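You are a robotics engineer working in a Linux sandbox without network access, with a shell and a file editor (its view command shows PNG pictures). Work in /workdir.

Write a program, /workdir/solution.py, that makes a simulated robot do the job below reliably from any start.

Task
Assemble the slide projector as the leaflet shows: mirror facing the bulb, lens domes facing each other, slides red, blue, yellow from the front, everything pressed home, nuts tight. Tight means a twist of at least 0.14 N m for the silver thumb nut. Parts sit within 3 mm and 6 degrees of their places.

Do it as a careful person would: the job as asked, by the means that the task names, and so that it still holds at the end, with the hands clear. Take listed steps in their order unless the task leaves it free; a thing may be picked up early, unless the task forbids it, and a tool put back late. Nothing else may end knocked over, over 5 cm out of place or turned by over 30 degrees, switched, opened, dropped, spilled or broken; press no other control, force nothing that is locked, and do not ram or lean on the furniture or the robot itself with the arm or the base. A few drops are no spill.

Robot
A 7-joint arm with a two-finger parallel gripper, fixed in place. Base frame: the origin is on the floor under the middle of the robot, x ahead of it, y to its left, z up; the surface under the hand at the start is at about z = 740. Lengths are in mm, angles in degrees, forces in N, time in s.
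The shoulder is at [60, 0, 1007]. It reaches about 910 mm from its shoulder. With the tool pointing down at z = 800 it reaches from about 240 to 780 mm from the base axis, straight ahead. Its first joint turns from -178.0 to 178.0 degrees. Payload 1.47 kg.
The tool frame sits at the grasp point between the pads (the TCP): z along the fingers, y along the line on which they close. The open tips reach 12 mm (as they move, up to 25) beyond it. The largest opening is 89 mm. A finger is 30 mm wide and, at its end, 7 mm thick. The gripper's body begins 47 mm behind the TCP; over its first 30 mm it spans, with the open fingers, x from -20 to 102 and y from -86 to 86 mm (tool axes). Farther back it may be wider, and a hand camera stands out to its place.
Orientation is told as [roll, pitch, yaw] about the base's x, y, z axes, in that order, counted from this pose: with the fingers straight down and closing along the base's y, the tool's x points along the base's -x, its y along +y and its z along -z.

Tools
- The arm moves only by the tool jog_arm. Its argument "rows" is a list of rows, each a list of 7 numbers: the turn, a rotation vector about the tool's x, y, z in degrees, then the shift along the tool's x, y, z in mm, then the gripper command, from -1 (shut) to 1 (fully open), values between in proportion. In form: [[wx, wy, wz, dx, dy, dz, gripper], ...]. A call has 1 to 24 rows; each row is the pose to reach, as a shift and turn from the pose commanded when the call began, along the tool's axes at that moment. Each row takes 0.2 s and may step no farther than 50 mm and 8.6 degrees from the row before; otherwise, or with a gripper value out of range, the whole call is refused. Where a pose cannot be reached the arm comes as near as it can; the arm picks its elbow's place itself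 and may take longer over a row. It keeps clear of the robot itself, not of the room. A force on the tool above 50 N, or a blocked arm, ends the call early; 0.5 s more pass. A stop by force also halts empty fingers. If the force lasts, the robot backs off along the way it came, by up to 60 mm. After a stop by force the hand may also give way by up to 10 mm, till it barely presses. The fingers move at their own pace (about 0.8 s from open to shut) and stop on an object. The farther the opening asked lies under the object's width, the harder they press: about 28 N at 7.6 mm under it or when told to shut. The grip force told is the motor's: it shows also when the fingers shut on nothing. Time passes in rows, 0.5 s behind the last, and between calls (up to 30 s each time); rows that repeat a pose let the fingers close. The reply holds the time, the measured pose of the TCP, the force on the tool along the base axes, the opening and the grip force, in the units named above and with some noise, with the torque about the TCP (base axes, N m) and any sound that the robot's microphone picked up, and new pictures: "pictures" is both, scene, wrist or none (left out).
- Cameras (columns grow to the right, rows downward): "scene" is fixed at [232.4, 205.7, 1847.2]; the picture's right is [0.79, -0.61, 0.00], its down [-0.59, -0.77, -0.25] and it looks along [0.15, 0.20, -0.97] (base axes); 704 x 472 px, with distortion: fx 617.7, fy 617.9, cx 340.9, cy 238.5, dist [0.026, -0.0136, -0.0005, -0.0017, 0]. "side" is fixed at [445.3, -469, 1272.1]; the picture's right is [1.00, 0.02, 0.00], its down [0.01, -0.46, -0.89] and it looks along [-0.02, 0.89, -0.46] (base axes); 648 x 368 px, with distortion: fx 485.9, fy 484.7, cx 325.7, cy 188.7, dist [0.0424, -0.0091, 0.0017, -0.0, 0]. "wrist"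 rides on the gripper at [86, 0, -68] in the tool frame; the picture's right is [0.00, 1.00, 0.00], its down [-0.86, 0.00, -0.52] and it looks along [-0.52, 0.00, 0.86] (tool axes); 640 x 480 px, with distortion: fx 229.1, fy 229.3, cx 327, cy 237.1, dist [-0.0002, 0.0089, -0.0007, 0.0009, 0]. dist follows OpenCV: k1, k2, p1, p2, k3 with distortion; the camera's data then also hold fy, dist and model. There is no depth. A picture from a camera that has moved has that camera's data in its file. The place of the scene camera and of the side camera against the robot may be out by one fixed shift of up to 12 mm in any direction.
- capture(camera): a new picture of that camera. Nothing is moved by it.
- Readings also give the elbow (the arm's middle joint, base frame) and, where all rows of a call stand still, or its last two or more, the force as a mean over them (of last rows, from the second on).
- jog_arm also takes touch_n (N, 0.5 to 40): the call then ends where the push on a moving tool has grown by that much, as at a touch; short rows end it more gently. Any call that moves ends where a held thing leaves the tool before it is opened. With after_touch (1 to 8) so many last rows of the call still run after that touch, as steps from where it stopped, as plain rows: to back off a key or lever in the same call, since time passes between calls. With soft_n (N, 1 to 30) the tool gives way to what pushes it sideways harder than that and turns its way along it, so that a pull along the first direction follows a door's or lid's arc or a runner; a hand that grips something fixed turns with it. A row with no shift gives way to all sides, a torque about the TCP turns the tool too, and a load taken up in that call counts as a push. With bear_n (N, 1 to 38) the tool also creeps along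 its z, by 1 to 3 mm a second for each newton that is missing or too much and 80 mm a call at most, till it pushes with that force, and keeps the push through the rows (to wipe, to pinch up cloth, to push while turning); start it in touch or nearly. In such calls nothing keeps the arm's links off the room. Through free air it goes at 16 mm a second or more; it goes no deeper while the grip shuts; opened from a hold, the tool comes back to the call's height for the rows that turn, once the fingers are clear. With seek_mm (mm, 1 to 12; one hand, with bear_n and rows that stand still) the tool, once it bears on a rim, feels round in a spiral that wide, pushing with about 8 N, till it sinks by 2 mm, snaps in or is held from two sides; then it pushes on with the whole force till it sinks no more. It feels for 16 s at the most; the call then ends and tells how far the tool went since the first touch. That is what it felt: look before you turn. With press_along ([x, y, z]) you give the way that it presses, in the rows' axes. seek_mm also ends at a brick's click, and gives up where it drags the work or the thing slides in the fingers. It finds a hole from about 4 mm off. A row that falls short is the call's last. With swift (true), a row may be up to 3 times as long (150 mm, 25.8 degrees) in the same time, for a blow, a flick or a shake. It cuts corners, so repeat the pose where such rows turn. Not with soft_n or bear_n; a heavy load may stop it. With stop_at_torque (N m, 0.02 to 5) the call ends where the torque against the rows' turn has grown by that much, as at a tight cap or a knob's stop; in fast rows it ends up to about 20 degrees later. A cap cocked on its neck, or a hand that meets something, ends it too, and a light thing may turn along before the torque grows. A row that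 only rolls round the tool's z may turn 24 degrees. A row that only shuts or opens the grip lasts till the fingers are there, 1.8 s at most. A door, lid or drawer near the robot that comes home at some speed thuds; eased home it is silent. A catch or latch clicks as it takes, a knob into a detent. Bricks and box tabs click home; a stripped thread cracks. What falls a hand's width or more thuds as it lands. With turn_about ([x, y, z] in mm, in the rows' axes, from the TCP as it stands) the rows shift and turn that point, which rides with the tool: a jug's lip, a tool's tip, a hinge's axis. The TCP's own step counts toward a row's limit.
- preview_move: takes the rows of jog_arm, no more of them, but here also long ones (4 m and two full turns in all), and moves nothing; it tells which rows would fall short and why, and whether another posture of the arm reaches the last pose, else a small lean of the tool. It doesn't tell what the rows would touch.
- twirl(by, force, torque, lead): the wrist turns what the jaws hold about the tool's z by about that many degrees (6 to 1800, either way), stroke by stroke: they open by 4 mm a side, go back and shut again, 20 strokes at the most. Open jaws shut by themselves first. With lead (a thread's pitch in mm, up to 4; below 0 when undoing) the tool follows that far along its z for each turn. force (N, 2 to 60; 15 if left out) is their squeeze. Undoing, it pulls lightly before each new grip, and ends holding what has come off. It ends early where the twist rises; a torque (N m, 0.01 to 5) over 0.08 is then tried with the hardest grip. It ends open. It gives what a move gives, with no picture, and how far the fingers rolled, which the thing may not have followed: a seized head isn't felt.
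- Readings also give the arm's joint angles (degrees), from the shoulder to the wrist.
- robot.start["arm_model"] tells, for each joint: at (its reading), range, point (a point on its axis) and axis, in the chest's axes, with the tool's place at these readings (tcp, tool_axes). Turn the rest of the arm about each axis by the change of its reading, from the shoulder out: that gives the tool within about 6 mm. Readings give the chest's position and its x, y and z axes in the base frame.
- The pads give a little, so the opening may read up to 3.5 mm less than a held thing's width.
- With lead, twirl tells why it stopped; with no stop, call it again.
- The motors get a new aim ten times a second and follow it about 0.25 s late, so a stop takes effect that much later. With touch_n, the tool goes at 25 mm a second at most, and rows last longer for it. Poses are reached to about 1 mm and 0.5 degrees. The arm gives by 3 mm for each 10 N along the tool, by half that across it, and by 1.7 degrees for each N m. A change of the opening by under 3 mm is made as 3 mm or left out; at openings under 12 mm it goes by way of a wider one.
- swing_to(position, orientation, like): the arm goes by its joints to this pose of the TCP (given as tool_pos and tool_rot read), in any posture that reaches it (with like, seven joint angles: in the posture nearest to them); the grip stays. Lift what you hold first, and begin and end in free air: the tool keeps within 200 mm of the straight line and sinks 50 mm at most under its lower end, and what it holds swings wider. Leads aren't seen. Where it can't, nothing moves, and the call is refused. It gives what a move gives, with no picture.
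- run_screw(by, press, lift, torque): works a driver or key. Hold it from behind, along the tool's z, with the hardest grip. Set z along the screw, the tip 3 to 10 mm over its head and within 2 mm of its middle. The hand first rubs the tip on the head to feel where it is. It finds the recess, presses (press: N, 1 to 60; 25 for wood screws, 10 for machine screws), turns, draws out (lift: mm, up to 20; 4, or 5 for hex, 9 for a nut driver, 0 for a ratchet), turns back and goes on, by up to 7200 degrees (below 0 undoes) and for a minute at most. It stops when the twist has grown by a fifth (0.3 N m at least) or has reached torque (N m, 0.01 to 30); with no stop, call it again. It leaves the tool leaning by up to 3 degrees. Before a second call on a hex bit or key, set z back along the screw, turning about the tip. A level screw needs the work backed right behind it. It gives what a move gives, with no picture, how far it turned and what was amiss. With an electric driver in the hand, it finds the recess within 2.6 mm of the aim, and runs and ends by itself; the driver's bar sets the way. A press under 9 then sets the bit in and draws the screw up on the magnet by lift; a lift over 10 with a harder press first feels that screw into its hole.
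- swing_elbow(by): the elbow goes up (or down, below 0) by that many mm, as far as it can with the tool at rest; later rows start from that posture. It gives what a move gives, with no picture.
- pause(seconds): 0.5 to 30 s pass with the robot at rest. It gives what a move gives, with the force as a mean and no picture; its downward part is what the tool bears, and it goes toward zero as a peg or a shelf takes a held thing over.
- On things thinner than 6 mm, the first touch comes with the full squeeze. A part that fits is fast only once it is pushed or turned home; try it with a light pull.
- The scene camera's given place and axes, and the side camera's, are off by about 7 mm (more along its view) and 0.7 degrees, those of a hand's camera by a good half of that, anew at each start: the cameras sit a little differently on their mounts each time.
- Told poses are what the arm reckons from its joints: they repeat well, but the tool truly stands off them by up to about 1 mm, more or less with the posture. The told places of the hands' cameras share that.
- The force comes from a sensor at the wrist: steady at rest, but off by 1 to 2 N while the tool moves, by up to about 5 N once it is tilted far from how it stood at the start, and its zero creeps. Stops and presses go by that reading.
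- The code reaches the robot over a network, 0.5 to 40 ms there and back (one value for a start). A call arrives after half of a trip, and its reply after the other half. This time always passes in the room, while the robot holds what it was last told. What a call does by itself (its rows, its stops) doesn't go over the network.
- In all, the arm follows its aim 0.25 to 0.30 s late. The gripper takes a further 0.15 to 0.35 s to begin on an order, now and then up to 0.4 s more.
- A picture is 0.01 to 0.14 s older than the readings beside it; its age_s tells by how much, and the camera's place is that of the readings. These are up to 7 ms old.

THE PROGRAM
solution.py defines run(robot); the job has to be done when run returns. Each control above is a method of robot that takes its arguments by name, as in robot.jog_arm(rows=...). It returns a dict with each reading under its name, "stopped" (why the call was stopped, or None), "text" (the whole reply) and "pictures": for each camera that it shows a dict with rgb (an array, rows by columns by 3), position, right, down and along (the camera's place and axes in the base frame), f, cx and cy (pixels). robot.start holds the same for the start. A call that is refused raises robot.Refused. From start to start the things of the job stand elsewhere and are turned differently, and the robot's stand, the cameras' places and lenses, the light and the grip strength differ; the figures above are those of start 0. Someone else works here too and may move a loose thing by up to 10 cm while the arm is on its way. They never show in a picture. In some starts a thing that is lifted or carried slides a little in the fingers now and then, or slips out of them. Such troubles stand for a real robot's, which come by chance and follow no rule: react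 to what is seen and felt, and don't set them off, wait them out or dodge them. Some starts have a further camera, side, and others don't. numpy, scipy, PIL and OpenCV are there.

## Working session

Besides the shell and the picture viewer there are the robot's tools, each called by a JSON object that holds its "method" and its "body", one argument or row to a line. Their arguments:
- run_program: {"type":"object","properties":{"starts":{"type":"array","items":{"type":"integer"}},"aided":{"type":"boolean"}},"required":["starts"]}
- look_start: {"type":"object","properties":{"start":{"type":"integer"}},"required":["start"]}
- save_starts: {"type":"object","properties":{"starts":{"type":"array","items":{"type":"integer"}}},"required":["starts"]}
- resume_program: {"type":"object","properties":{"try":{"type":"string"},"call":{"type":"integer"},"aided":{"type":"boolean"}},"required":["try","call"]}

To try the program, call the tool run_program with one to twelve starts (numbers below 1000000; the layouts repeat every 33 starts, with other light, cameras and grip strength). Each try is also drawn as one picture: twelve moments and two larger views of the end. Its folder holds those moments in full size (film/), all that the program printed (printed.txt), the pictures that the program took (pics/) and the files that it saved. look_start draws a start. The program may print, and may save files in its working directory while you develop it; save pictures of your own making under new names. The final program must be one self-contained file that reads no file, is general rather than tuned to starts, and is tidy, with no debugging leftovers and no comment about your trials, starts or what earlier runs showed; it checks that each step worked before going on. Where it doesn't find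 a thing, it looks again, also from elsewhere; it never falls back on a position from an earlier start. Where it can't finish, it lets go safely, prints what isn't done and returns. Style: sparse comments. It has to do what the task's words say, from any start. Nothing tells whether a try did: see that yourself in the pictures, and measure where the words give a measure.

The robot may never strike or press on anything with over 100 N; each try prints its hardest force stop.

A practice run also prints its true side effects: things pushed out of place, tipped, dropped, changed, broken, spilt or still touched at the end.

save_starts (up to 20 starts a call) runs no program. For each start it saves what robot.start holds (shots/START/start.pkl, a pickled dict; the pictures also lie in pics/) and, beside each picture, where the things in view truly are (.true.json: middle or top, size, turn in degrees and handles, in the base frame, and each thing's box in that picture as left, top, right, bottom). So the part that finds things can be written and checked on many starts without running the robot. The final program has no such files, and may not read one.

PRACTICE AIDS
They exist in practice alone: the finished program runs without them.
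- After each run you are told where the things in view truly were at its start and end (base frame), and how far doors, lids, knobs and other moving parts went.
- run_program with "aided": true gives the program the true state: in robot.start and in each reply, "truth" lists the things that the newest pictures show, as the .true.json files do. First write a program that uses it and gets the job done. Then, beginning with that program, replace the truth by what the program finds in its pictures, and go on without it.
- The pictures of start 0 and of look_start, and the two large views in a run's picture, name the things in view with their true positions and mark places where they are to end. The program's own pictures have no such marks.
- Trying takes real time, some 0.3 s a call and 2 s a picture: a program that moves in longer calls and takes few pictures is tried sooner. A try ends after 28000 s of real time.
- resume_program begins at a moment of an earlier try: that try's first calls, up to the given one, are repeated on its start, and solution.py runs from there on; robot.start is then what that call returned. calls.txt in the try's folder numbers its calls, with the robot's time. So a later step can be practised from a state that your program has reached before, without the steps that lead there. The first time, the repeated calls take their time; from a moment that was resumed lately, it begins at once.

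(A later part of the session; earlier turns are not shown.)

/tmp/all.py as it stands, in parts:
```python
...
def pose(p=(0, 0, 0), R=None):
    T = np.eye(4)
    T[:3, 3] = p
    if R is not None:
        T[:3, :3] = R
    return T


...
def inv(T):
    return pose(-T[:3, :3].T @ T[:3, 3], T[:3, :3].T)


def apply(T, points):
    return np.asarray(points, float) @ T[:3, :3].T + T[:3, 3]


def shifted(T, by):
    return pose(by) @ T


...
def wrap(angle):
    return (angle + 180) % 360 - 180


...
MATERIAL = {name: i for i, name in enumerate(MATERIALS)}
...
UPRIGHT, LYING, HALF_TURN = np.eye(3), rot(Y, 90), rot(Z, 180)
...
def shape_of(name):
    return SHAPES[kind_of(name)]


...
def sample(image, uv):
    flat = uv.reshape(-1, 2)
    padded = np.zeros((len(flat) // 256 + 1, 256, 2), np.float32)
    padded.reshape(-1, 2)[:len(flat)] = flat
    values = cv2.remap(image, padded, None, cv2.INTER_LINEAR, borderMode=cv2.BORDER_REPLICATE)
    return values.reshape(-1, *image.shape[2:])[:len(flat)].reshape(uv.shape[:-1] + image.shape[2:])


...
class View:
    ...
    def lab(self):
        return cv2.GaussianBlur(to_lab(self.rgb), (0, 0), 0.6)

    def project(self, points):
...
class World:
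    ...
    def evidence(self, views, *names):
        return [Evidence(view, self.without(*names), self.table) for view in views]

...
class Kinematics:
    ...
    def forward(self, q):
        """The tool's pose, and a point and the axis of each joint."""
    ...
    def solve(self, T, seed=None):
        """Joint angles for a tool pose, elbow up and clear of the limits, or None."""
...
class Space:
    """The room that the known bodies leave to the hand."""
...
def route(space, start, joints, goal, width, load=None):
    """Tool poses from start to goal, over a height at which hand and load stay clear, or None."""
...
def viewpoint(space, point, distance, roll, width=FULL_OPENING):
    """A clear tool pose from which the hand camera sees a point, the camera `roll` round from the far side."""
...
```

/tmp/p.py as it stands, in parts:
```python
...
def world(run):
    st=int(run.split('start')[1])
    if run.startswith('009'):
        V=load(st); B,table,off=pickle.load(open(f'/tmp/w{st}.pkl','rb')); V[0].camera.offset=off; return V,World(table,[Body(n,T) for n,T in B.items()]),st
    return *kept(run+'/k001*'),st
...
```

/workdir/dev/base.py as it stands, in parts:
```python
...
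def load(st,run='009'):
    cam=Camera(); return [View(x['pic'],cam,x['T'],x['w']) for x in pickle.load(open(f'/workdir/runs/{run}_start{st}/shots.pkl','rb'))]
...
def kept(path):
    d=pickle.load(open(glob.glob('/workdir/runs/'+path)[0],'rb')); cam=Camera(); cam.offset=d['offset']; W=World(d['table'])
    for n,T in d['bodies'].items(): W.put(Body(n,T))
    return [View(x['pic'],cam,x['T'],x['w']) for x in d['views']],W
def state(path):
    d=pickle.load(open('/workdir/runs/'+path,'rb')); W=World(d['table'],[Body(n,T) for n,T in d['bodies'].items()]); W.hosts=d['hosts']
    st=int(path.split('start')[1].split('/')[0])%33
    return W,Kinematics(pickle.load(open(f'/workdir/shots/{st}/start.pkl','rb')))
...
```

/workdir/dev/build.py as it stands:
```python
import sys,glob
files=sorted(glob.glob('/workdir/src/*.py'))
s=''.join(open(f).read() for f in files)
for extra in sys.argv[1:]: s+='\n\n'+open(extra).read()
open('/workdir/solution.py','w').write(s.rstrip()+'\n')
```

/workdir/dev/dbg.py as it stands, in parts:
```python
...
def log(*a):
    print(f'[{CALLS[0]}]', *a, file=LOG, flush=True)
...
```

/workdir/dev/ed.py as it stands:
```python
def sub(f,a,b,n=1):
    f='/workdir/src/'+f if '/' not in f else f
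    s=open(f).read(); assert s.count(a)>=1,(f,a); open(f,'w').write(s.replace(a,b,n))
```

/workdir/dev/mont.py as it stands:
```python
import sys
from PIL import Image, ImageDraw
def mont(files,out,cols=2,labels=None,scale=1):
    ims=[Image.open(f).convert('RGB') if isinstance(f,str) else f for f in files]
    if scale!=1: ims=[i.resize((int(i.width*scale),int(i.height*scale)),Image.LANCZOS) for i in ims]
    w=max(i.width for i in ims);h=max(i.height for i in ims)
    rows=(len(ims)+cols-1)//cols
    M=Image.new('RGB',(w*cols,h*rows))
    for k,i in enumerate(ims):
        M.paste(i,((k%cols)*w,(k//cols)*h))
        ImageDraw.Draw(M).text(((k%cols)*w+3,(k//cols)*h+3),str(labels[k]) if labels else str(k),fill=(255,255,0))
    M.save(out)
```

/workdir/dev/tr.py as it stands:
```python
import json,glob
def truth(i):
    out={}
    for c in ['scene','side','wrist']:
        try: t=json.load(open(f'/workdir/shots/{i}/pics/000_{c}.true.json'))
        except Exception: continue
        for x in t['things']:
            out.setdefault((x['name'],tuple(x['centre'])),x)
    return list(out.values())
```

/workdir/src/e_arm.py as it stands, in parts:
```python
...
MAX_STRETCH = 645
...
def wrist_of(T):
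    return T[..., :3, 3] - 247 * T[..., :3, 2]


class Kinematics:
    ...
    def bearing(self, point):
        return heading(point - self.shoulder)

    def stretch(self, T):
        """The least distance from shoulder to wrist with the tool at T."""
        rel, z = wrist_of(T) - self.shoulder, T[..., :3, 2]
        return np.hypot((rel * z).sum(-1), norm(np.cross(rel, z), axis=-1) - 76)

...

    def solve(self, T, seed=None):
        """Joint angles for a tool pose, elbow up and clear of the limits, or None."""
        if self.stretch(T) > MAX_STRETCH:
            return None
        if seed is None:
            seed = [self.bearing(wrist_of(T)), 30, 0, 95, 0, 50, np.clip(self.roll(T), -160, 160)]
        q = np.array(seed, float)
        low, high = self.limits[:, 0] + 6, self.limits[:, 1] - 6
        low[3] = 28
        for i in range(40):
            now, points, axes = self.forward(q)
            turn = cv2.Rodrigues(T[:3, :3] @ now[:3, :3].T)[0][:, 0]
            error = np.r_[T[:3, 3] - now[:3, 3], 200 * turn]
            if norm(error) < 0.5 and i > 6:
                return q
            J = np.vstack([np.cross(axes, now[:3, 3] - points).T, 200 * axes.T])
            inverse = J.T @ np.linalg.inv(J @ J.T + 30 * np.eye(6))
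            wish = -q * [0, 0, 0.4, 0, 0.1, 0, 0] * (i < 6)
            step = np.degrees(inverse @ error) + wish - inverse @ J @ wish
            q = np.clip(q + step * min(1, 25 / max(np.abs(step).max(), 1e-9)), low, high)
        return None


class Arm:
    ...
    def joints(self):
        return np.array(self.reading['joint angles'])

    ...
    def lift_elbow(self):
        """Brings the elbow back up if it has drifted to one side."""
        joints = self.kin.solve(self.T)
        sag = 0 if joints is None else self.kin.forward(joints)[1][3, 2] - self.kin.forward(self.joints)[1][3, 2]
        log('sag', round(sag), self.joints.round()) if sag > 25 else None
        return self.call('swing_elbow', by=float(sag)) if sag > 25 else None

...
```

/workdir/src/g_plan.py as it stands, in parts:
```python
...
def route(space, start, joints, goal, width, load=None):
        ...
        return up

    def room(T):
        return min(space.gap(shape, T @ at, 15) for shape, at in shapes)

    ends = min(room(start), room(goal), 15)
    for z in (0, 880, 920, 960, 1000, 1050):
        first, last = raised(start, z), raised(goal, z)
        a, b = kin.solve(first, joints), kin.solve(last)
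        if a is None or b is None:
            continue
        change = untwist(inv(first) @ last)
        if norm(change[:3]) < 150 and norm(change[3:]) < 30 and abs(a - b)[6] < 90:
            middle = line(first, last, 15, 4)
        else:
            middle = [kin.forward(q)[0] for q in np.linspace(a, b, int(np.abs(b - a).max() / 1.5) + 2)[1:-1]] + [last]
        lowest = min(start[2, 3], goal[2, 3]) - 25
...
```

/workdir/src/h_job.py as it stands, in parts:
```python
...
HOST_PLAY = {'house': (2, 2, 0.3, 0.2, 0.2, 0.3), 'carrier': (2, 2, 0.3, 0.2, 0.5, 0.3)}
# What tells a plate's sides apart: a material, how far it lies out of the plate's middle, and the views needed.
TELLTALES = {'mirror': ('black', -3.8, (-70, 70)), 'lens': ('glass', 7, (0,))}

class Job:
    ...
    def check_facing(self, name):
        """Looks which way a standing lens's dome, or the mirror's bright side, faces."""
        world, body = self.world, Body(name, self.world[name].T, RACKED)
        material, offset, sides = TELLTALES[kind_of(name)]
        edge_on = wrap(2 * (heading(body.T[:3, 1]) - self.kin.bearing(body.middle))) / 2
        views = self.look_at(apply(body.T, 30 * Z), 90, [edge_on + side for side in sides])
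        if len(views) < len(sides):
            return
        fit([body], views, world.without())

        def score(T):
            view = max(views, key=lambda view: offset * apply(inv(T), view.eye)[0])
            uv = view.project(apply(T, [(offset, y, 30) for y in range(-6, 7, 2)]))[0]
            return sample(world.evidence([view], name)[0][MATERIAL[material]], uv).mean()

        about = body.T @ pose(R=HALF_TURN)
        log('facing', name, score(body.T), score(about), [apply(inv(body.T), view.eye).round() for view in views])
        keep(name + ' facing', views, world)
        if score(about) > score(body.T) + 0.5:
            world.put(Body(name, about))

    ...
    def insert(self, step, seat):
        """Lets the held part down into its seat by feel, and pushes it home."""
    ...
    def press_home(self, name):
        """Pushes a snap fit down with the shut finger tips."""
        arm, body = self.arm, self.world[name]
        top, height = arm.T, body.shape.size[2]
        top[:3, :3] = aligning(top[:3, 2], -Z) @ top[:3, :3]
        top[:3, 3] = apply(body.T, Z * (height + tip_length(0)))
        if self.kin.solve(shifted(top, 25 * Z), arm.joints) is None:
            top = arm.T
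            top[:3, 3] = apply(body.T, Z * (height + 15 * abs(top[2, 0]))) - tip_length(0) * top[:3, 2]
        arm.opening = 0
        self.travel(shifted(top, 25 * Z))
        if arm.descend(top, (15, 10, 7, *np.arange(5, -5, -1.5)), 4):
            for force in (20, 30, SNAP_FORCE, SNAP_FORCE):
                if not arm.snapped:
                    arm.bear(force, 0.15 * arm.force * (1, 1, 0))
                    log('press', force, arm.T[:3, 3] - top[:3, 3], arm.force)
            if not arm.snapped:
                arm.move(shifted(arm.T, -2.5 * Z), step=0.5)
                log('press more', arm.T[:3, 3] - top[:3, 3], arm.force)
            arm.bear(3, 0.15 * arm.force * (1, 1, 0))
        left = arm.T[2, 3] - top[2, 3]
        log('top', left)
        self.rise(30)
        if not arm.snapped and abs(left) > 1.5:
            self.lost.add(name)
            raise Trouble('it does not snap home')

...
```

View /tmp/o.png

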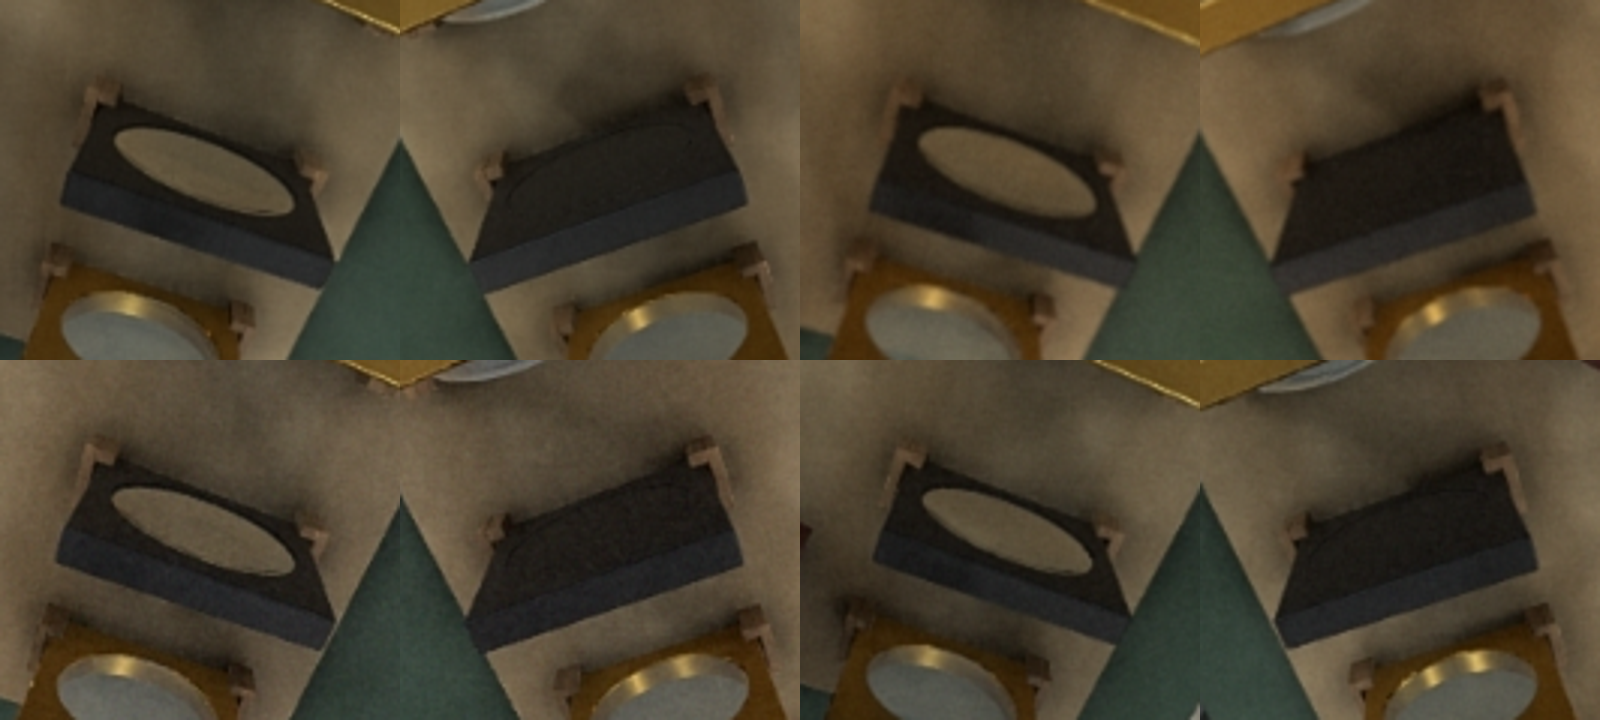

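```bash
cd /workdir && cat > /tmp/rt.py <<'E'
exec(open('/workdir/dev/base.py').read())
V,W=kept('022_start32/k024*'); kin=state('022_start32/state_house.pkl')[1]
print(kin.limits)
T=V[0].tool; grip=inv(T)@W['house'].T; space=Space(W,kin,'house'); place=W['bed'].middle
print('canon',kin.solve(T))
# walk the null space from the drifted posture
def nullwalk(q,dj):
    q=np.array(q,float)
    for i in range(30):
        now,points,axes=kin.forward(q); e=np.r_[T[:3,3]-now[:3,3],200*cv2.Rodrigues(T[:3,:3]@now[:3,:3].T)[0][:,0]]
        J=np.vstack([np.cross(axes,now[:3,3]-points).T,200*axes.T]); n=np.linalg.svd(J)[2][-1]; n*=np.sign(n[4])
        q=q+np.degrees(np.linalg.pinv(J)@e)+n*dj*(i<25)
    return q
q=[-30,46,106,134,-48,70,-85]
for k in range(9):
    print(np.round(q),round(kin.forward(np.array(q,float))[1][3,2]),end=' ')
    for roll in (-70,70):
        G=viewpoint(space,place,200,roll); r=route(space,T,np.array(q,float),G,77,(shape_of('house'),grip))
        print(r and len(r),end=' ')
    print(kin.solve(T,q))
    q=nullwalk(q,0.8)
E
python3 /tmp/rt.py
```

```text
[[-175.  175.]
 [-116.  118.]
 [-175.  175.]
 [  -3.  181.]
 [-175.  175.]
 [ -95.  178.]
 [-175.  175.]]
canon [  66.15   -9.59   -0.02  138.     -0.22   51.47 -121.75]
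[-30  46 106 134 -48  70 -85] 1221 None None [-30.35  44.8  106.16 134.49 -46.65  69.07 -85.48]
[-36.  34. 108. 136. -38.  62. -92.] 1258 None None [-31.    43.38 106.3  134.65 -45.5   68.06 -86.34]
[ -44.   25.  114.  137.  -27.   57. -100.] 1282 None None [-31.41  42.52 106.4  134.74 -44.79  67.46 -86.87]
[ -55.   18.  123.  137.  -18.   54. -107.] 1295 None None [-31.72  41.87 106.49 134.82 -44.25  67.01 -87.29]
[ -68.   14.  135.  138.  -12.   52. -112.] 1301 None None [-31.99  41.31 106.57 134.88 -43.78  66.63 -87.64]
[ -82.   11.  149.  138.   -8.   52. -116.] 1303 None None [-32.39  40.53 106.7  134.97 -43.11  66.1  -88.15]
[ -96.   10.  162.  138.   -4.   52. -119.] 1304 None None [-32.79  39.74 106.84 135.06 -42.43  65.57 -88.66]
[-110.   10.  176.  138.   -1.   51. -121.] 1305 None None [-33.43  38.53 107.08 135.19 -41.38  64.78 -89.47]
[-124.   10.  190.  138.    2.   51. -123.] 1304 None None [-34.14  37.23 107.39 135.34 -40.21  63.93 -90.37]
```

```bash
cd /workdir && python3 - <<'E'
import sys; sys.path.insert(0,'dev')
from ed import sub
sub('e_arm.py','''    def solve(self, T, seed=None):
        """Joint angles for a tool pose, elbow up and clear of the limits, or None."""
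        if self.stretch(T) > MAX_STRETCH:
            return None
        if seed is None:
            seed = [self.bearing(wrist_of(T)), 30, 0, 95, 0, 50, np.clip(self.roll(T), -160, 160)]
        q = np.array(seed, float)
''','''    def solve(self, T, near=0):
        """Joint angles for a tool pose, elbow up and clear of the limits, the last one `near` an angle; or None."""
        if self.stretch(T) > MAX_STRETCH:
            return None
        roll = np.clip(near + wrap(self.roll(T) - near), -160, 160)
        q = np.array([self.bearing(wrist_of(T)), 30, 0, 95, 0, 50, roll])
''')
sub('g_plan.py',"a, b = kin.solve(first, joints), kin.solve(last)","a, b = kin.solve(first, joints[6]), kin.solve(last)")
sub('h_job.py',"self.kin.solve(shifted(top, 25 * Z), arm.joints)","self.kin.solve(shifted(top, 25 * Z), arm.joints[6])")
sub('e_arm.py',"joints = self.kin.solve(self.T)\n","joints = self.kin.solve(self.T, self.joints[6])\n")
sub('h_job.py','''# What tells a plate's sides apart: a material, how far it lies out of the plate's middle, and the views needed.
TELLTALES = {'mirror': ('black', -3.8, (-70, 70)), 'lens': ('glass', 7, (0,))}''','''# How far the bright side or the dome lies out of a plate's middle, and the views that show it.
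TELLTALES = {'mirror': (3.8, (-70, 70)), 'lens': (7, (0,))}''')
sub('h_job.py',"material, offset, sides = TELLTALES","offset, sides = TELLTALES")
sub('h_job.py','''            view = max(views, key=lambda view: offset * apply(inv(T), view.eye)[0])
            uv = view.project(apply(T, [(offset, y, 30) for y in range(-6, 7, 2)]))[0]
            return sample(world.evidence([view], name)[0][MATERIAL[material]], uv).mean()
''','''            view = max(views, key=lambda view: apply(inv(T), view.eye)[0])
            sign = view.lab[..., 0] / 8 if name == 'mirror' else world.evidence([view], name)[0][MATERIAL['glass']]
            return sample(sign, view.project(apply(T, [(offset, y, 30) for y in range(-6, 7, 2)]))[0]).mean()
''')
E
grep -n "solve(" src/*.py | cut -c1-160
sed -i 's/print(kin.solve(T,q))/print(kin.solve(T,q[6]))/' /tmp/rt.py; python3 /tmp/rt.py | tail -9
cat > /tmp/rt2.py <<'E'
exec(open('/workdir/dev/base.py').read())
import re
bad=n=0; worst=[]
for f in glob.glob('/workdir/runs/02[012]_*/log.txt'):
    st=int(f.split('start')[1].split('/')[0])%33
    kin=Kinematics(pickle.load(open(f'/workdir/shots/{st}/start.pkl','rb')))
    for i,l in enumerate(open(f)):
        if i>1500: break
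        if ' travel ' in l:
            q=np.array(re.findall(r'\[([^\]]*)\]',l)[-1].split(),float); T=kin.forward(q)[0]; a=kin.solve(T,q[6]); n+=1
            if a is None: bad+=1; print(q,kin.stretch(T),kin.roll(T))
            else: worst.append((abs(a[6]-q[6]),list(q),list(a.round())))
print(n,bad,sorted(worst)[-3:])
for run in ('022_start61','022_start62','022_start31','022_start32'):
    V,W=kept(run+'/k???_mirror_facing.pkl'); 
    def score(T):
        view = max(V, key=lambda view: apply(inv(T), view.eye)[0])
        return sample(view.lab[...,0]/8, view.project(apply(T, [(3.8, y, 30) for y in range(-6, 7, 2)]))[0]).mean()
    print(score(W['mirror'].T),score(W['mirror'].T@pose(R=HALF_TURN)))
E
python3 /tmp/rt2.py 2>&1 | sed 's/np.float64//g'
```

```text
src/d_sight.py:27:            step = np.linalg.solve(H, g)
src/e_arm.py:67:    def solve(self, T, near=0):
src/e_arm.py:148:        joints = self.kin.solve(self.T, self.joints[6])
src/g_plan.py:126:        if best[1] and any(self.kin.solve(shifted(T, up * Z)) is None for up in (0, rise)):
src/g_plan.py:294:        a, b = kin.solve(first, joints[6]), kin.solve(last)
src/g_plan.py:324:                and space.kin.solve(T) is not None):
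src/h_job.py:410:        if self.kin.solve(shifted(top, 25 * Z), arm.joints[6]) is None:
[-30  46 106 134 -48  70 -85] 1221 29 11 [  66.15   -9.59   -0.02  138.     -0.22   51.47 -121.75]
[-36.  34. 108. 136. -38.  62. -92.] 1258 29 11 [  66.15   -9.59   -0.02  138.     -0.22   51.47 -121.75]
[ -44.   25.  114.  137.  -27.   57. -100.] 1282 29 11 [  66.15   -9.59   -0.02  138.     -0.22   51.47 -121.75]
[ -55.   18.  123.  137.  -18.   54. -107.] 1295 29 11 [  66.15   -9.59   -0.02  138.     -0.22   51.47 -121.75]
[ -68.   14.  135.  138.  -12.   52. -112.] 1301 29 11 [  66.15   -9.59   -0.02  138.     -0.22   51.47 -121.75]
[ -82.   11.  149.  138.   -8.   52. -116.] 1303 29 11 [  66.15   -9.59   -0.02  138.     -0.22   51.47 -121.75]
[ -96.   10.  162.  138.   -4.   52. -119.] 1304 29 11 [  66.15   -9.59   -0.02  138.     -0.22   51.47 -121.75]
[-110.   10.  176.  138.   -1.   51. -121.] 1305 29 11 [  66.15   -9.59   -0.02  138.     -0.22   51.47 -121.75]
[-124.   10.  190.  138.    2.   51. -123.] 1304 29 11 [  66.15   -9.59   -0.02  138.     -0.22   51.47 -121.75]
1141 0 [((33.08494622965182), [(-26.0), (40.0), (76.0), (141.0), (11.0), (32.0), (-103.0)], [(40.0), (11.0), (10.0), (136.0), (58.0), (53.0), (-136.0)]), ((36.69155528035467), [(-10.0), (-28.0), (62.0), (136.0), (51.0), (30.0), (-36.0)], [(54.0), (-13.0), (0.0), (140.0), (-0.0), (19.0), (1.0)]), ((36.884326989612035), [(-30.0), (46.0), (106.0), (134.0), (-48.0), (70.0), (-85.0)], [(66.0), (-9.0), (-0.0), (138.0), (-1.0), (51.0), (-122.0)])]
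4.175432 1.5299456
4.3559656 1.1124533
4.337424 1.3018364
4.1026497 1.1738312
```

```bash
cd /workdir && python3 dev/final.py && python3 dev/build.py dev/dbg.py
```

```text
2116 lines; long: []
unused []
unread attrs set()
```

{"method": "run_program", "body": {
  "starts": [66,67,68,69,72,73,75,77,79,82]
}}

```text
start 66: the program ran to its end; ended at 1069 s after 406 calls; force stops 0; side effects: none; picture: runs/023_start66/film.png
truly, at the start (base frame, mm): projector bed middle [444.0, 421.0, 788.0], turned -34.0 degrees; black-framed mirror middle [134.0, 636.0, 779.0], turned -45.0 degrees; condenser lens middle [101.0, 670.0, 779.0], turned -45.0 degrees; condenser lens middle [172.0, 599.0, 779.0], turned -45.0 degrees; green heat filter middle [205.0, 566.0, 779.0], turned -45.0 degrees; red lamp house middle [217.0, 828.0, 795.0], turned 143.0 degrees; cream slide carrier middle [691.0, 278.0, 770.0], turned -42.0 degrees; red glass slide middle [591.0, 189.0, 774.0], turned -44.0 degrees; blue glass slide middle [620.0, 161.0, 774.0], turned -44.0 degrees; yellow glass slide middle [562.0, 217.0, 774.0], turned -44.0 degrees; black lens barrel middle [785.0, 251.0, 774.0], turned -44.0 degrees; brass strap middle [690.0, 205.0, 761.0], turned -44.0 degrees; projector bulb middle [238.0, 532.0, 780.0], turned -45.0 degrees; black chimney cowl middle [65.0, 702.0, 756.0], turned 67.0 degrees; cream tilt knob middle [751.0, 106.0, 758.0], turned 89.0 degrees; silver thumb nut middle [663.0, 113.0, 755.0], turned -44.0 degrees
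truly, at the end (base frame, mm): projector bed middle [444.0, 421.0, 788.0], turned -34.0 degrees; black-framed mirror middle [330.0, 500.0, 796.0], turned -34.0 degrees; condenser lens middle [389.0, 458.0, 796.0], turned -34.0 degrees; condenser lens middle [431.0, 430.0, 796.0], turned 146.0 degrees; green heat filter middle [410.0, 444.0, 796.0], turned 146.0 degrees; red lamp house middle [381.0, 464.0, 808.0], turned -34.0 degrees; cream slide carrier middle [467.0, 405.0, 781.0], turned -34.0 degrees; red glass slide middle [435.0, 357.0, 802.0], turned -34.0 degrees; blue glass slide middle [467.0, 405.0, 802.0], turned -34.0 degrees; yellow glass slide middle [500.0, 453.0, 802.0], turned -35.0 degrees; black lens barrel middle [528.0, 363.0, 795.0], turned -34.0 degrees; brass strap middle [522.0, 368.0, 821.0], turned -34.0 degrees; projector bulb middle [359.0, 480.0, 798.0], turned -79.0 degrees; black chimney cowl middle [358.0, 479.0, 856.0], turned 2.0 degrees; cream tilt knob middle [532.0, 301.0, 773.0], turned 40.0 degrees; silver thumb nut middle [543.0, 398.0, 831.0], turned 7.0 degrees
The projector is assembled.

start 67: the program ran to its end; ended at 1036 s after 393 calls; force stops 0; side effects: none; picture: runs/023_start67/film.png
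truly, at the start (base frame, mm): projector bed middle [346.0, 476.0, 788.0], turned 61.0 degrees; black-framed mirror middle [57.0, 642.0, 779.0], turned -47.0 degrees; condenser lens middle [25.0, 676.0, 779.0], turned -47.0 degrees; condenser lens middle [93.0, 603.0, 779.0], turned -47.0 degrees; green heat filter middle [125.0, 569.0, 779.0], turned -47.0 degrees; red lamp house middle [109.0, 818.0, 796.0], turned -67.0 degrees; cream slide carrier middle [587.0, 329.0, 770.0], turned -48.0 degrees; red glass slide middle [511.0, 212.0, 774.0], turned -48.0 degrees; blue glass slide middle [538.0, 182.0, 774.0], turned -48.0 degrees; yellow glass slide middle [484.0, 241.0, 774.0], turned -48.0 degrees; black lens barrel middle [771.0, 358.0, 764.0], turned 177.0 degrees; brass strap middle [611.0, 222.0, 761.0], turned -48.0 degrees; projector bulb middle [157.0, 535.0, 780.0], turned -47.0 degrees; black chimney cowl middle [126.0, 486.0, 756.0], turned 161.0 degrees; cream tilt knob middle [795.0, 223.0, 758.0], turned 106.0 degrees; silver thumb nut middle [578.0, 131.0, 755.0], turned -48.0 degrees
truly, at the end (base frame, mm): projector bed middle [346.0, 476.0, 788.0], turned 61.0 degrees; black-framed mirror middle [278.0, 355.0, 796.0], turned 61.0 degrees; condenser lens middle [339.0, 462.0, 796.0], turned -119.0 degrees; condenser lens middle [314.0, 419.0, 796.0], turned 61.0 degrees; green heat filter middle [326.0, 441.0, 796.0], turned -119.0 degrees; red lamp house middle [309.0, 410.0, 808.0], turned 61.0 degrees; cream slide carrier middle [360.0, 501.0, 781.0], turned 61.0 degrees; red glass slide middle [410.0, 472.0, 802.0], turned -119.0 degrees; blue glass slide middle [360.0, 501.0, 802.0], turned -119.0 degrees; yellow glass slide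 middle [309.0, 529.0, 802.0], turned 61.0 degrees; black lens barrel middle [396.0, 566.0, 795.0], turned 61.0 degrees; brass strap middle [393.0, 558.0, 821.0], turned -120.0 degrees; projector bulb middle [295.0, 385.0, 798.0], turned -73.0 degrees; black chimney cowl middle [295.0, 386.0, 856.0], turned 79.0 degrees; cream tilt knob middle [457.0, 574.0, 773.0], turned 130.0 degrees; silver thumb nut middle [360.0, 576.0, 831.0], turned -11.0 degrees
The projector is assembled.

start 68: the program ran to its end; ended at 3 s after 2 calls; force stops 0; side effects: none; picture: runs/023_start68/film.png
truly, at the start (base frame, mm): projector bed middle [556.0, 467.0, 788.0], turned 165.0 degrees; black-framed mirror middle [231.0, 671.0, 779.0], turned -46.0 degrees; condenser lens middle [199.0, 705.0, 779.0], turned -46.0 degrees; condenser lens middle [268.0, 633.0, 779.0], turned -46.0 degrees; green heat filter middle [300.0, 599.0, 779.0], turned -46.0 degrees; red lamp house middle [266.0, 808.0, 797.0], turned 43.0 degrees; cream slide carrier middle [714.0, 311.0, 770.0], turned -45.0 degrees; red glass slide middle [643.0, 191.0, 774.0], turned -45.0 degrees; blue glass slide middle [672.0, 163.0, 774.0], turned -45.0 degrees; yellow glass slide middle [615.0, 219.0, 774.0], turned -45.0 degrees; black lens barrel middle [858.0, 328.0, 765.0], turned -42.0 degrees; brass strap middle [742.0, 205.0, 761.0], turned -45.0 degrees; projector bulb middle [333.0, 565.0, 780.0], turned -46.0 degrees; black chimney cowl middle [370.0, 604.0, 759.0], turned 51.0 degrees; cream tilt knob middle [829.0, 97.0, 754.0], turned -161.0 degrees; silver thumb nut middle [730.0, 119.0, 755.0], turned 62.0 degrees
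truly, at the end (base frame, mm): projector bed middle [556.0, 467.0, 788.0], turned 165.0 degrees; black-framed mirror middle [231.0, 671.0, 779.0], turned -46.0 degrees; condenser lens middle [199.0, 705.0, 779.0], turned -46.0 degrees; condenser lens middle [268.0, 633.0, 779.0], turned -46.0 degrees; green heat filter middle [300.0, 599.0, 779.0], turned -46.0 degrees; red lamp house middle [266.0, 808.0, 797.0], turned 43.0 degrees; cream slide carrier middle [714.0, 311.0, 770.0], turned -45.0 degrees; red glass slide middle [643.0, 191.0, 774.0], turned -45.0 degrees; blue glass slide middle [672.0, 163.0, 774.0], turned -45.0 degrees; yellow glass slide middle [615.0, 219.0, 774.0], turned -45.0 degrees; black lens barrel middle [858.0, 328.0, 765.0], turned -42.0 degrees; brass strap middle [742.0, 205.0, 761.0], turned -45.0 degrees; projector bulb middle [333.0, 565.0, 780.0], turned -46.0 degrees; black chimney cowl middle [370.0, 604.0, 759.0], turned 51.0 degrees; cream tilt knob middle [829.0, 97.0, 754.0], turned -161.0 degrees; silver thumb nut middle [730.0, 119.0, 755.0], turned 62.0 degrees
Stopped: no clear way for the hand
Not done: bulb, knob, mirror, lens 1, lens 2, filter, house, cowl, barrel, strap, nut 1, nut 2, carrier, red slide, blue slide, yellow slide

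start 69: the program ran to its end; ended at 1008 s after 369 calls; force stops 0; side effects: none; picture: runs/023_start69/film.png
truly, at the start (base frame, mm): projector bed middle [402.0, 419.0, 788.0], turned 75.0 degrees; black-framed mirror middle [37.0, 642.0, 779.0], turned -55.0 degrees; condenser lens middle [10.0, 680.0, 779.0], turned -55.0 degrees; condenser lens middle [68.0, 599.0, 779.0], turned -55.0 degrees; green heat filter middle [96.0, 561.0, 779.0], turned -55.0 degrees; red lamp house middle [193.0, 746.0, 797.0], turned 5.0 degrees; cream slide carrier middle [601.0, 304.0, 770.0], turned -50.0 degrees; red glass slide middle [521.0, 191.0, 774.0], turned -50.0 degrees; blue glass slide middle [546.0, 160.0, 774.0], turned -50.0 degrees; yellow glass slide middle [495.0, 221.0, 774.0], turned -50.0 degrees; black lens barrel middle [683.0, 283.0, 774.0], turned 47.0 degrees; brass strap middle [620.0, 196.0, 761.0], turned -50.0 degrees; projector bulb middle [123.0, 522.0, 780.0], turned -55.0 degrees; black chimney cowl middle [307.0, 640.0, 757.0], turned -15.0 degrees; cream tilt knob middle [723.0, 132.0, 758.0], turned -121.0 degrees; silver thumb nut middle [567.0, 104.0, 755.0], turned 116.0 degrees
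truly, at the end (base frame, mm): projector bed middle [402.0, 420.0, 788.0], turned 75.0 degrees; black-framed mirror middle [367.0, 285.0, 796.0], turned 75.0 degrees; condenser lens middle [385.0, 356.0, 796.0], turned 75.0 degrees; condenser lens middle [398.0, 404.0, 796.0], turned -105.0 degrees; green heat filter middle [391.0, 380.0, 796.0], turned -105.0 degrees; red lamp house middle [383.0, 346.0, 808.0], turned 75.0 degrees; cream slide carrier middle [409.0, 447.0, 781.0], turned 75.0 degrees; red glass slide middle [465.0, 432.0, 802.0], turned -105.0 degrees; blue glass slide middle [410.0, 447.0, 802.0], turned -105.0 degrees; yellow glass slide middle [354.0, 462.0, 802.0], turned -105.0 degrees; black lens barrel middle [428.0, 518.0, 795.0], turned 75.0 degrees; brass strap middle [427.0, 510.0, 821.0], turned -105.0 degrees; projector bulb middle [375.0, 319.0, 798.0], turned -91.0 degrees; black chimney cowl middle [376.0, 319.0, 856.0], turned -2.0 degrees; cream tilt knob middle [485.0, 542.0, 773.0], turned -116.0 degrees; silver thumb nut middle [390.0, 520.0, 831.0], turned 148.0 degrees
The projector is assembled.

start 72: the program ran to its end; ended at 1268 s after 524 calls; force stops 0; side effects: none; picture: runs/023_start72/film.png
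truly, at the start (base frame, mm): projector bed middle [414.0, 267.0, 788.0], turned 57.0 degrees; black-framed mirror middle [38.0, 464.0, 779.0], turned -45.0 degrees; condenser lens middle [4.0, 497.0, 779.0], turned -45.0 degrees; condenser lens middle [76.0, 427.0, 779.0], turned -45.0 degrees; green heat filter middle [109.0, 394.0, 779.0], turned -45.0 degrees; red lamp house middle [179.0, 620.0, 797.0], turned -108.0 degrees; cream slide carrier middle [564.0, 170.0, 770.0], turned -45.0 degrees; red glass slide middle [494.0, 49.0, 774.0], turned -45.0 degrees; blue glass slide middle [522.0, 21.0, 774.0], turned -45.0 degrees; yellow glass slide middle [466.0, 77.0, 774.0], turned -45.0 degrees; black lens barrel middle [649.0, 157.0, 774.0], turned 112.0 degrees; brass strap middle [593.0, 64.0, 761.0], turned -45.0 degrees; projector bulb middle [260.0, 368.0, 752.0], turned -2.0 degrees; black chimney cowl middle [189.0, 471.0, 759.0], turned -153.0 degrees; cream tilt knob middle [758.0, 29.0, 749.0], turned 148.0 degrees; silver thumb nut middle [565.0, -28.0, 755.0], turned -45.0 degrees
truly, at the end (base frame, mm): projector bed middle [414.0, 267.0, 788.0], turned 57.0 degrees; black-framed mirror middle [339.0, 150.0, 796.0], turned 57.0 degrees; condenser lens middle [378.0, 212.0, 796.0], turned 57.0 degrees; condenser lens middle [406.0, 254.0, 796.0], turned -123.0 degrees; green heat filter middle [392.0, 233.0, 796.0], turned -123.0 degrees; red lamp house middle [373.0, 203.0, 808.0], turned 57.0 degrees; cream slide carrier middle [429.0, 291.0, 781.0], turned 57.0 degrees; red glass slide middle [478.0, 260.0, 802.0], turned -123.0 degrees; blue glass slide middle [429.0, 292.0, 802.0], turned -123.0 degrees; yellow glass slide middle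 [380.0, 323.0, 802.0], turned -123.0 degrees; black lens barrel middle [469.0, 352.0, 795.0], turned 57.0 degrees; brass strap middle [466.0, 346.0, 821.0], turned -123.0 degrees; projector bulb middle [358.0, 180.0, 797.0], turned -113.0 degrees; black chimney cowl middle [358.0, 180.0, 856.0], turned 177.0 degrees; cream tilt knob middle [531.0, 358.0, 773.0], turned -104.0 degrees; silver thumb nut middle [434.0, 366.0, 831.0], turned -24.0 degrees
The projector is assembled.

start 73: the program ran to its end; ended at 3 s after 2 calls; force stops 0; side effects: none; picture: runs/023_start73/film.png
truly, at the start (base frame, mm): projector bed middle [501.0, 416.0, 788.0], turned 107.0 degrees; black-framed mirror middle [173.0, 654.0, 779.0], turned -48.0 degrees; condenser lens middle [142.0, 689.0, 779.0], turned -48.0 degrees; condenser lens middle [208.0, 615.0, 779.0], turned -48.0 degrees; green heat filter middle [240.0, 579.0, 779.0], turned -48.0 degrees; red lamp house middle [375.0, 780.0, 796.0], turned 55.0 degrees; cream slide carrier middle [714.0, 311.0, 770.0], turned -45.0 degrees; red glass slide middle [643.0, 191.0, 774.0], turned -45.0 degrees; blue glass slide middle [672.0, 163.0, 774.0], turned -45.0 degrees; yellow glass slide middle [615.0, 219.0, 774.0], turned -45.0 degrees; black lens barrel middle [852.0, 319.0, 770.0], turned 42.0 degrees; brass strap middle [742.0, 205.0, 761.0], turned -45.0 degrees; projector bulb middle [271.0, 544.0, 780.0], turned -48.0 degrees; black chimney cowl middle [332.0, 635.0, 759.0], turned -33.0 degrees; cream tilt knob middle [866.0, 131.0, 749.0], turned -42.0 degrees; silver thumb nut middle [714.0, 113.0, 755.0], turned -45.0 degrees
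truly, at the end (base frame, mm): projector bed middle [501.0, 416.0, 788.0], turned 107.0 degrees; black-framed mirror middle [173.0, 654.0, 779.0], turned -48.0 degrees; condenser lens middle [142.0, 689.0, 779.0], turned -48.0 degrees; condenser lens middle [208.0, 615.0, 779.0], turned -48.0 degrees; green heat filter middle [240.0, 579.0, 779.0], turned -48.0 degrees; red lamp house middle [375.0, 780.0, 796.0], turned 55.0 degrees; cream slide carrier middle [714.0, 311.0, 770.0], turned -45.0 degrees; red glass slide middle [643.0, 191.0, 774.0], turned -45.0 degrees; blue glass slide middle [672.0, 163.0, 774.0], turned -45.0 degrees; yellow glass slide middle [615.0, 219.0, 774.0], turned -45.0 degrees; black lens barrel middle [852.0, 319.0, 770.0], turned 42.0 degrees; brass strap middle [742.0, 205.0, 761.0], turned -45.0 degrees; projector bulb middle [271.0, 544.0, 780.0], turned -48.0 degrees; black chimney cowl middle [332.0, 635.0, 759.0], turned -33.0 degrees; cream tilt knob middle [866.0, 131.0, 749.0], turned -42.0 degrees; silver thumb nut middle [714.0, 113.0, 755.0], turned -45.0 degrees
Stopped: no clear way for the hand
Not done: bulb, knob, mirror, lens 1, lens 2, filter, house, cowl, barrel, strap, nut 1, nut 2, carrier, red slide, blue slide, yellow slide

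start 75: the program ran to its end; ended at 1160 s after 435 calls; force stops 0; side effects: none; picture: runs/023_start75/film.png
truly, at the start (base frame, mm): projector bed middle [314.0, 470.0, 788.0], turned 65.0 degrees; black-framed mirror middle [6.0, 612.0, 779.0], turned -43.0 degrees; condenser lens middle [-29.0, 644.0, 779.0], turned -43.0 degrees; condenser lens middle [45.0, 576.0, 779.0], turned -43.0 degrees; green heat filter middle [79.0, 544.0, 779.0], turned -43.0 degrees; red lamp house middle [87.0, 787.0, 795.0], turned -143.0 degrees; cream slide carrier middle [526.0, 284.0, 770.0], turned 141.0 degrees; red glass slide middle [438.0, 192.0, 774.0], turned -42.0 degrees; blue glass slide middle [468.0, 165.0, 774.0], turned -42.0 degrees; yellow glass slide middle [408.0, 219.0, 774.0], turned -42.0 degrees; black lens barrel middle [630.0, 258.0, 774.0], turned -43.0 degrees; brass strap middle [536.0, 211.0, 761.0], turned -42.0 degrees; projector bulb middle [114.0, 513.0, 780.0], turned -43.0 degrees; black chimney cowl middle [192.0, 722.0, 759.0], turned 107.0 degrees; cream tilt knob middle [385.0, 244.0, 754.0], turned -140.0 degrees; silver thumb nut middle [512.0, 118.0, 755.0], turned -42.0 degrees
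truly, at the end (base frame, mm): projector bed middle [314.0, 470.0, 788.0], turned 65.0 degrees; black-framed mirror middle [256.0, 344.0, 796.0], turned 65.0 degrees; condenser lens middle [286.0, 410.0, 796.0], turned 65.0 degrees; condenser lens middle [307.0, 456.0, 796.0], turned -115.0 degrees; green heat filter middle [297.0, 433.0, 796.0], turned -115.0 degrees; red lamp house middle [281.0, 401.0, 808.0], turned 65.0 degrees; cream slide carrier middle [326.0, 496.0, 781.0], turned -115.0 degrees; red glass slide middle [378.0, 471.0, 802.0], turned -115.0 degrees; blue glass slide middle [326.0, 496.0, 802.0], turned -115.0 degrees; yellow glass slide middle [273.0, 520.0, 802.0], turned 65.0 degrees; black lens barrel middle [357.0, 563.0, 795.0], turned 65.0 degrees; brass strap middle [354.0, 555.0, 821.0], turned -115.0 degrees; projector bulb middle [270.0, 376.0, 797.0], turned -70.0 degrees; black chimney cowl middle [270.0, 376.0, 856.0], turned 88.0 degrees; cream tilt knob middle [417.0, 576.0, 773.0], turned -125.0 degrees; silver thumb nut middle [320.0, 571.0, 831.0], turned 32.0 degrees
The projector is assembled.

start 77: the program ran to its end; ended at 1087 s after 406 calls; force stops 0; side effects: none; picture: runs/023_start77/film.png
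truly, at the start (base frame, mm): projector bed middle [444.0, 553.0, 788.0], turned -47.0 degrees; black-framed mirror middle [50.0, 704.0, 779.0], turned -33.0 degrees; condenser lens middle [11.0, 729.0, 779.0], turned -33.0 degrees; condenser lens middle [95.0, 675.0, 779.0], turned -33.0 degrees; green heat filter middle [135.0, 650.0, 779.0], turned -33.0 degrees; red lamp house middle [100.0, 828.0, 797.0], turned 52.0 degrees; cream slide carrier middle [573.0, 382.0, 770.0], turned -45.0 degrees; red glass slide middle [501.0, 261.0, 774.0], turned -45.0 degrees; blue glass slide middle [530.0, 233.0, 774.0], turned -45.0 degrees; yellow glass slide middle [473.0, 290.0, 774.0], turned -45.0 degrees; black lens barrel middle [792.0, 332.0, 769.0], turned -130.0 degrees; brass strap middle [601.0, 276.0, 761.0], turned -45.0 degrees; projector bulb middle [208.0, 529.0, 752.0], turned -80.0 degrees; black chimney cowl middle [283.0, 788.0, 759.0], turned 107.0 degrees; cream tilt knob middle [703.0, 243.0, 758.0], turned -5.0 degrees; silver thumb nut middle [572.0, 184.0, 755.0], turned -45.0 degrees
truly, at the end (base frame, mm): projector bed middle [444.0, 553.0, 788.0], turned -47.0 degrees; black-framed mirror middle [349.0, 655.0, 796.0], turned -47.0 degrees; condenser lens middle [399.0, 602.0, 796.0], turned -47.0 degrees; condenser lens middle [433.0, 565.0, 796.0], turned 134.0 degrees; green heat filter middle [416.0, 583.0, 796.0], turned -47.0 degrees; red lamp house middle [392.0, 608.0, 808.0], turned -46.0 degrees; cream slide carrier middle [464.0, 533.0, 781.0], turned 133.0 degrees; red glass slide middle [421.0, 494.0, 802.0], turned -47.0 degrees; blue glass slide middle [464.0, 534.0, 802.0], turned -47.0 degrees; yellow glass slide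 middle [506.0, 573.0, 802.0], turned -47.0 degrees; black lens barrel middle [514.0, 479.0, 796.0], turned -47.0 degrees; brass strap middle [509.0, 486.0, 821.0], turned -47.0 degrees; projector bulb middle [373.0, 629.0, 798.0], turned -162.0 degrees; black chimney cowl middle [372.0, 628.0, 857.0], turned 52.0 degrees; cream tilt knob middle [505.0, 418.0, 773.0], turned 108.0 degrees; silver thumb nut middle [536.0, 510.0, 831.0], turned 4.0 degrees
The projector is assembled.

start 79: the program ran to its end; ended at 1084 s after 411 calls; force stops 0; side effects: none; picture: runs/023_start79/film.png
truly, at the start (base frame, mm): projector bed middle [341.0, 397.0, 788.0], turned 156.0 degrees; black-framed mirror middle [-3.0, 586.0, 779.0], turned -48.0 degrees; condenser lens middle [-35.0, 620.0, 779.0], turned -48.0 degrees; condenser lens middle [32.0, 546.0, 779.0], turned -48.0 degrees; green heat filter middle [64.0, 511.0, 779.0], turned -48.0 degrees; red lamp house middle [79.0, 775.0, 796.0], turned 93.0 degrees; cream slide carrier middle [556.0, 270.0, 770.0], turned -47.0 degrees; red glass slide middle [481.0, 153.0, 774.0], turned -47.0 degrees; blue glass slide middle [508.0, 123.0, 774.0], turned -47.0 degrees; yellow glass slide middle [453.0, 182.0, 774.0], turned -47.0 degrees; black lens barrel middle [687.0, 271.0, 771.0], turned -150.0 degrees; brass strap middle [580.0, 163.0, 761.0], turned -47.0 degrees; projector bulb middle [70.0, 483.0, 761.0], turned -138.0 degrees; black chimney cowl middle [149.0, 550.0, 759.0], turned -42.0 degrees; cream tilt knob middle [727.0, 165.0, 758.0], turned -103.0 degrees; silver thumb nut middle [549.0, 72.0, 755.0], turned -47.0 degrees
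truly, at the end (base frame, mm): projector bed middle [341.0, 397.0, 788.0], turned 156.0 degrees; black-framed mirror middle [469.0, 341.0, 796.0], turned 157.0 degrees; condenser lens middle [401.0, 370.0, 796.0], turned 157.0 degrees; condenser lens middle [356.0, 391.0, 796.0], turned -23.0 degrees; green heat filter middle [379.0, 380.0, 796.0], turned 156.0 degrees; red lamp house middle [411.0, 366.0, 808.0], turned 156.0 degrees; cream slide carrier middle [316.0, 408.0, 781.0], turned -24.0 degrees; red glass slide middle [339.0, 461.0, 802.0], turned -24.0 degrees; blue glass slide middle [316.0, 408.0, 802.0], turned -24.0 degrees; yellow glass slide middle [292.0, 355.0, 802.0], turned -23.0 degrees; black lens barrel middle [248.0, 437.0, 796.0], turned 156.0 degrees; brass strap middle [255.0, 434.0, 821.0], turned -24.0 degrees; projector bulb middle [436.0, 355.0, 798.0], turned -169.0 degrees; black chimney cowl middle [436.0, 354.0, 856.0], turned -122.0 degrees; cream tilt knob middle [232.0, 498.0, 773.0], turned 44.0 degrees; silver thumb nut middle [240.0, 401.0, 831.0], turned 41.0 degrees
The projector is assembled.

start 82: the program ran to its end; ended at 974 s after 371 calls; force stops 0; side effects: none; picture: runs/023_start82/film.png
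truly, at the start (base frame, mm): projector bed middle [311.0, 354.0, 788.0], turned -44.0 degrees; black-framed mirror middle [-40.0, 581.0, 779.0], turned -53.0 degrees; condenser lens middle [-68.0, 619.0, 779.0], turned -53.0 degrees; condenser lens middle [-8.0, 539.0, 779.0], turned -53.0 degrees; green heat filter middle [21.0, 502.0, 779.0], turned -53.0 degrees; red lamp house middle [126.0, 746.0, 795.0], turned -76.0 degrees; cream slide carrier middle [541.0, 244.0, 770.0], turned 124.0 degrees; red glass slide middle [431.0, 120.0, 774.0], turned -45.0 degrees; blue glass slide middle [460.0, 92.0, 774.0], turned -45.0 degrees; yellow glass slide middle [403.0, 148.0, 774.0], turned -45.0 degrees; black lens barrel middle [669.0, 264.0, 765.0], turned -153.0 degrees; brass strap middle [530.0, 134.0, 761.0], turned -45.0 degrees; projector bulb middle [49.0, 464.0, 780.0], turned -53.0 degrees; black chimney cowl middle [19.0, 628.0, 759.0], turned 26.0 degrees; cream tilt knob middle [607.0, 59.0, 758.0], turned 141.0 degrees; silver thumb nut middle [502.0, 42.0, 755.0], turned -45.0 degrees
truly, at the end (base frame, mm): projector bed middle [311.0, 354.0, 788.0], turned -44.0 degrees; black-framed mirror middle [211.0, 451.0, 796.0], turned -44.0 degrees; condenser lens middle [264.0, 400.0, 796.0], turned -44.0 degrees; condenser lens middle [300.0, 365.0, 796.0], turned 136.0 degrees; green heat filter middle [282.0, 382.0, 796.0], turned -44.0 degrees; red lamp house middle [256.0, 406.0, 808.0], turned -44.0 degrees; cream slide carrier middle [332.0, 335.0, 781.0], turned -44.0 degrees; red glass slide middle [291.0, 293.0, 802.0], turned -44.0 degrees; blue glass slide middle [332.0, 335.0, 802.0], turned -44.0 degrees; yellow glass slide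 middle [372.0, 377.0, 802.0], turned -44.0 degrees; black lens barrel middle [385.0, 283.0, 795.0], turned -44.0 degrees; brass strap middle [380.0, 289.0, 821.0], turned -44.0 degrees; projector bulb middle [236.0, 426.0, 798.0], turned -89.0 degrees; black chimney cowl middle [236.0, 425.0, 856.0], turned 58.0 degrees; cream tilt knob middle [378.0, 222.0, 773.0], turned -98.0 degrees; silver thumb nut middle [405.0, 315.0, 831.0], turned 9.0 degrees
The projector is assembled.
```

{"method": "save_starts", "body": {
  "starts": [68,73]
}}

```text
shots/68: start.pkl, pics/000_scene.true.json, pics/000_wrist.true.json, pics/000_side.true.json
shots/73: start.pkl, pics/000_scene.true.json, pics/000_wrist.true.json, pics/000_side.true.json
```

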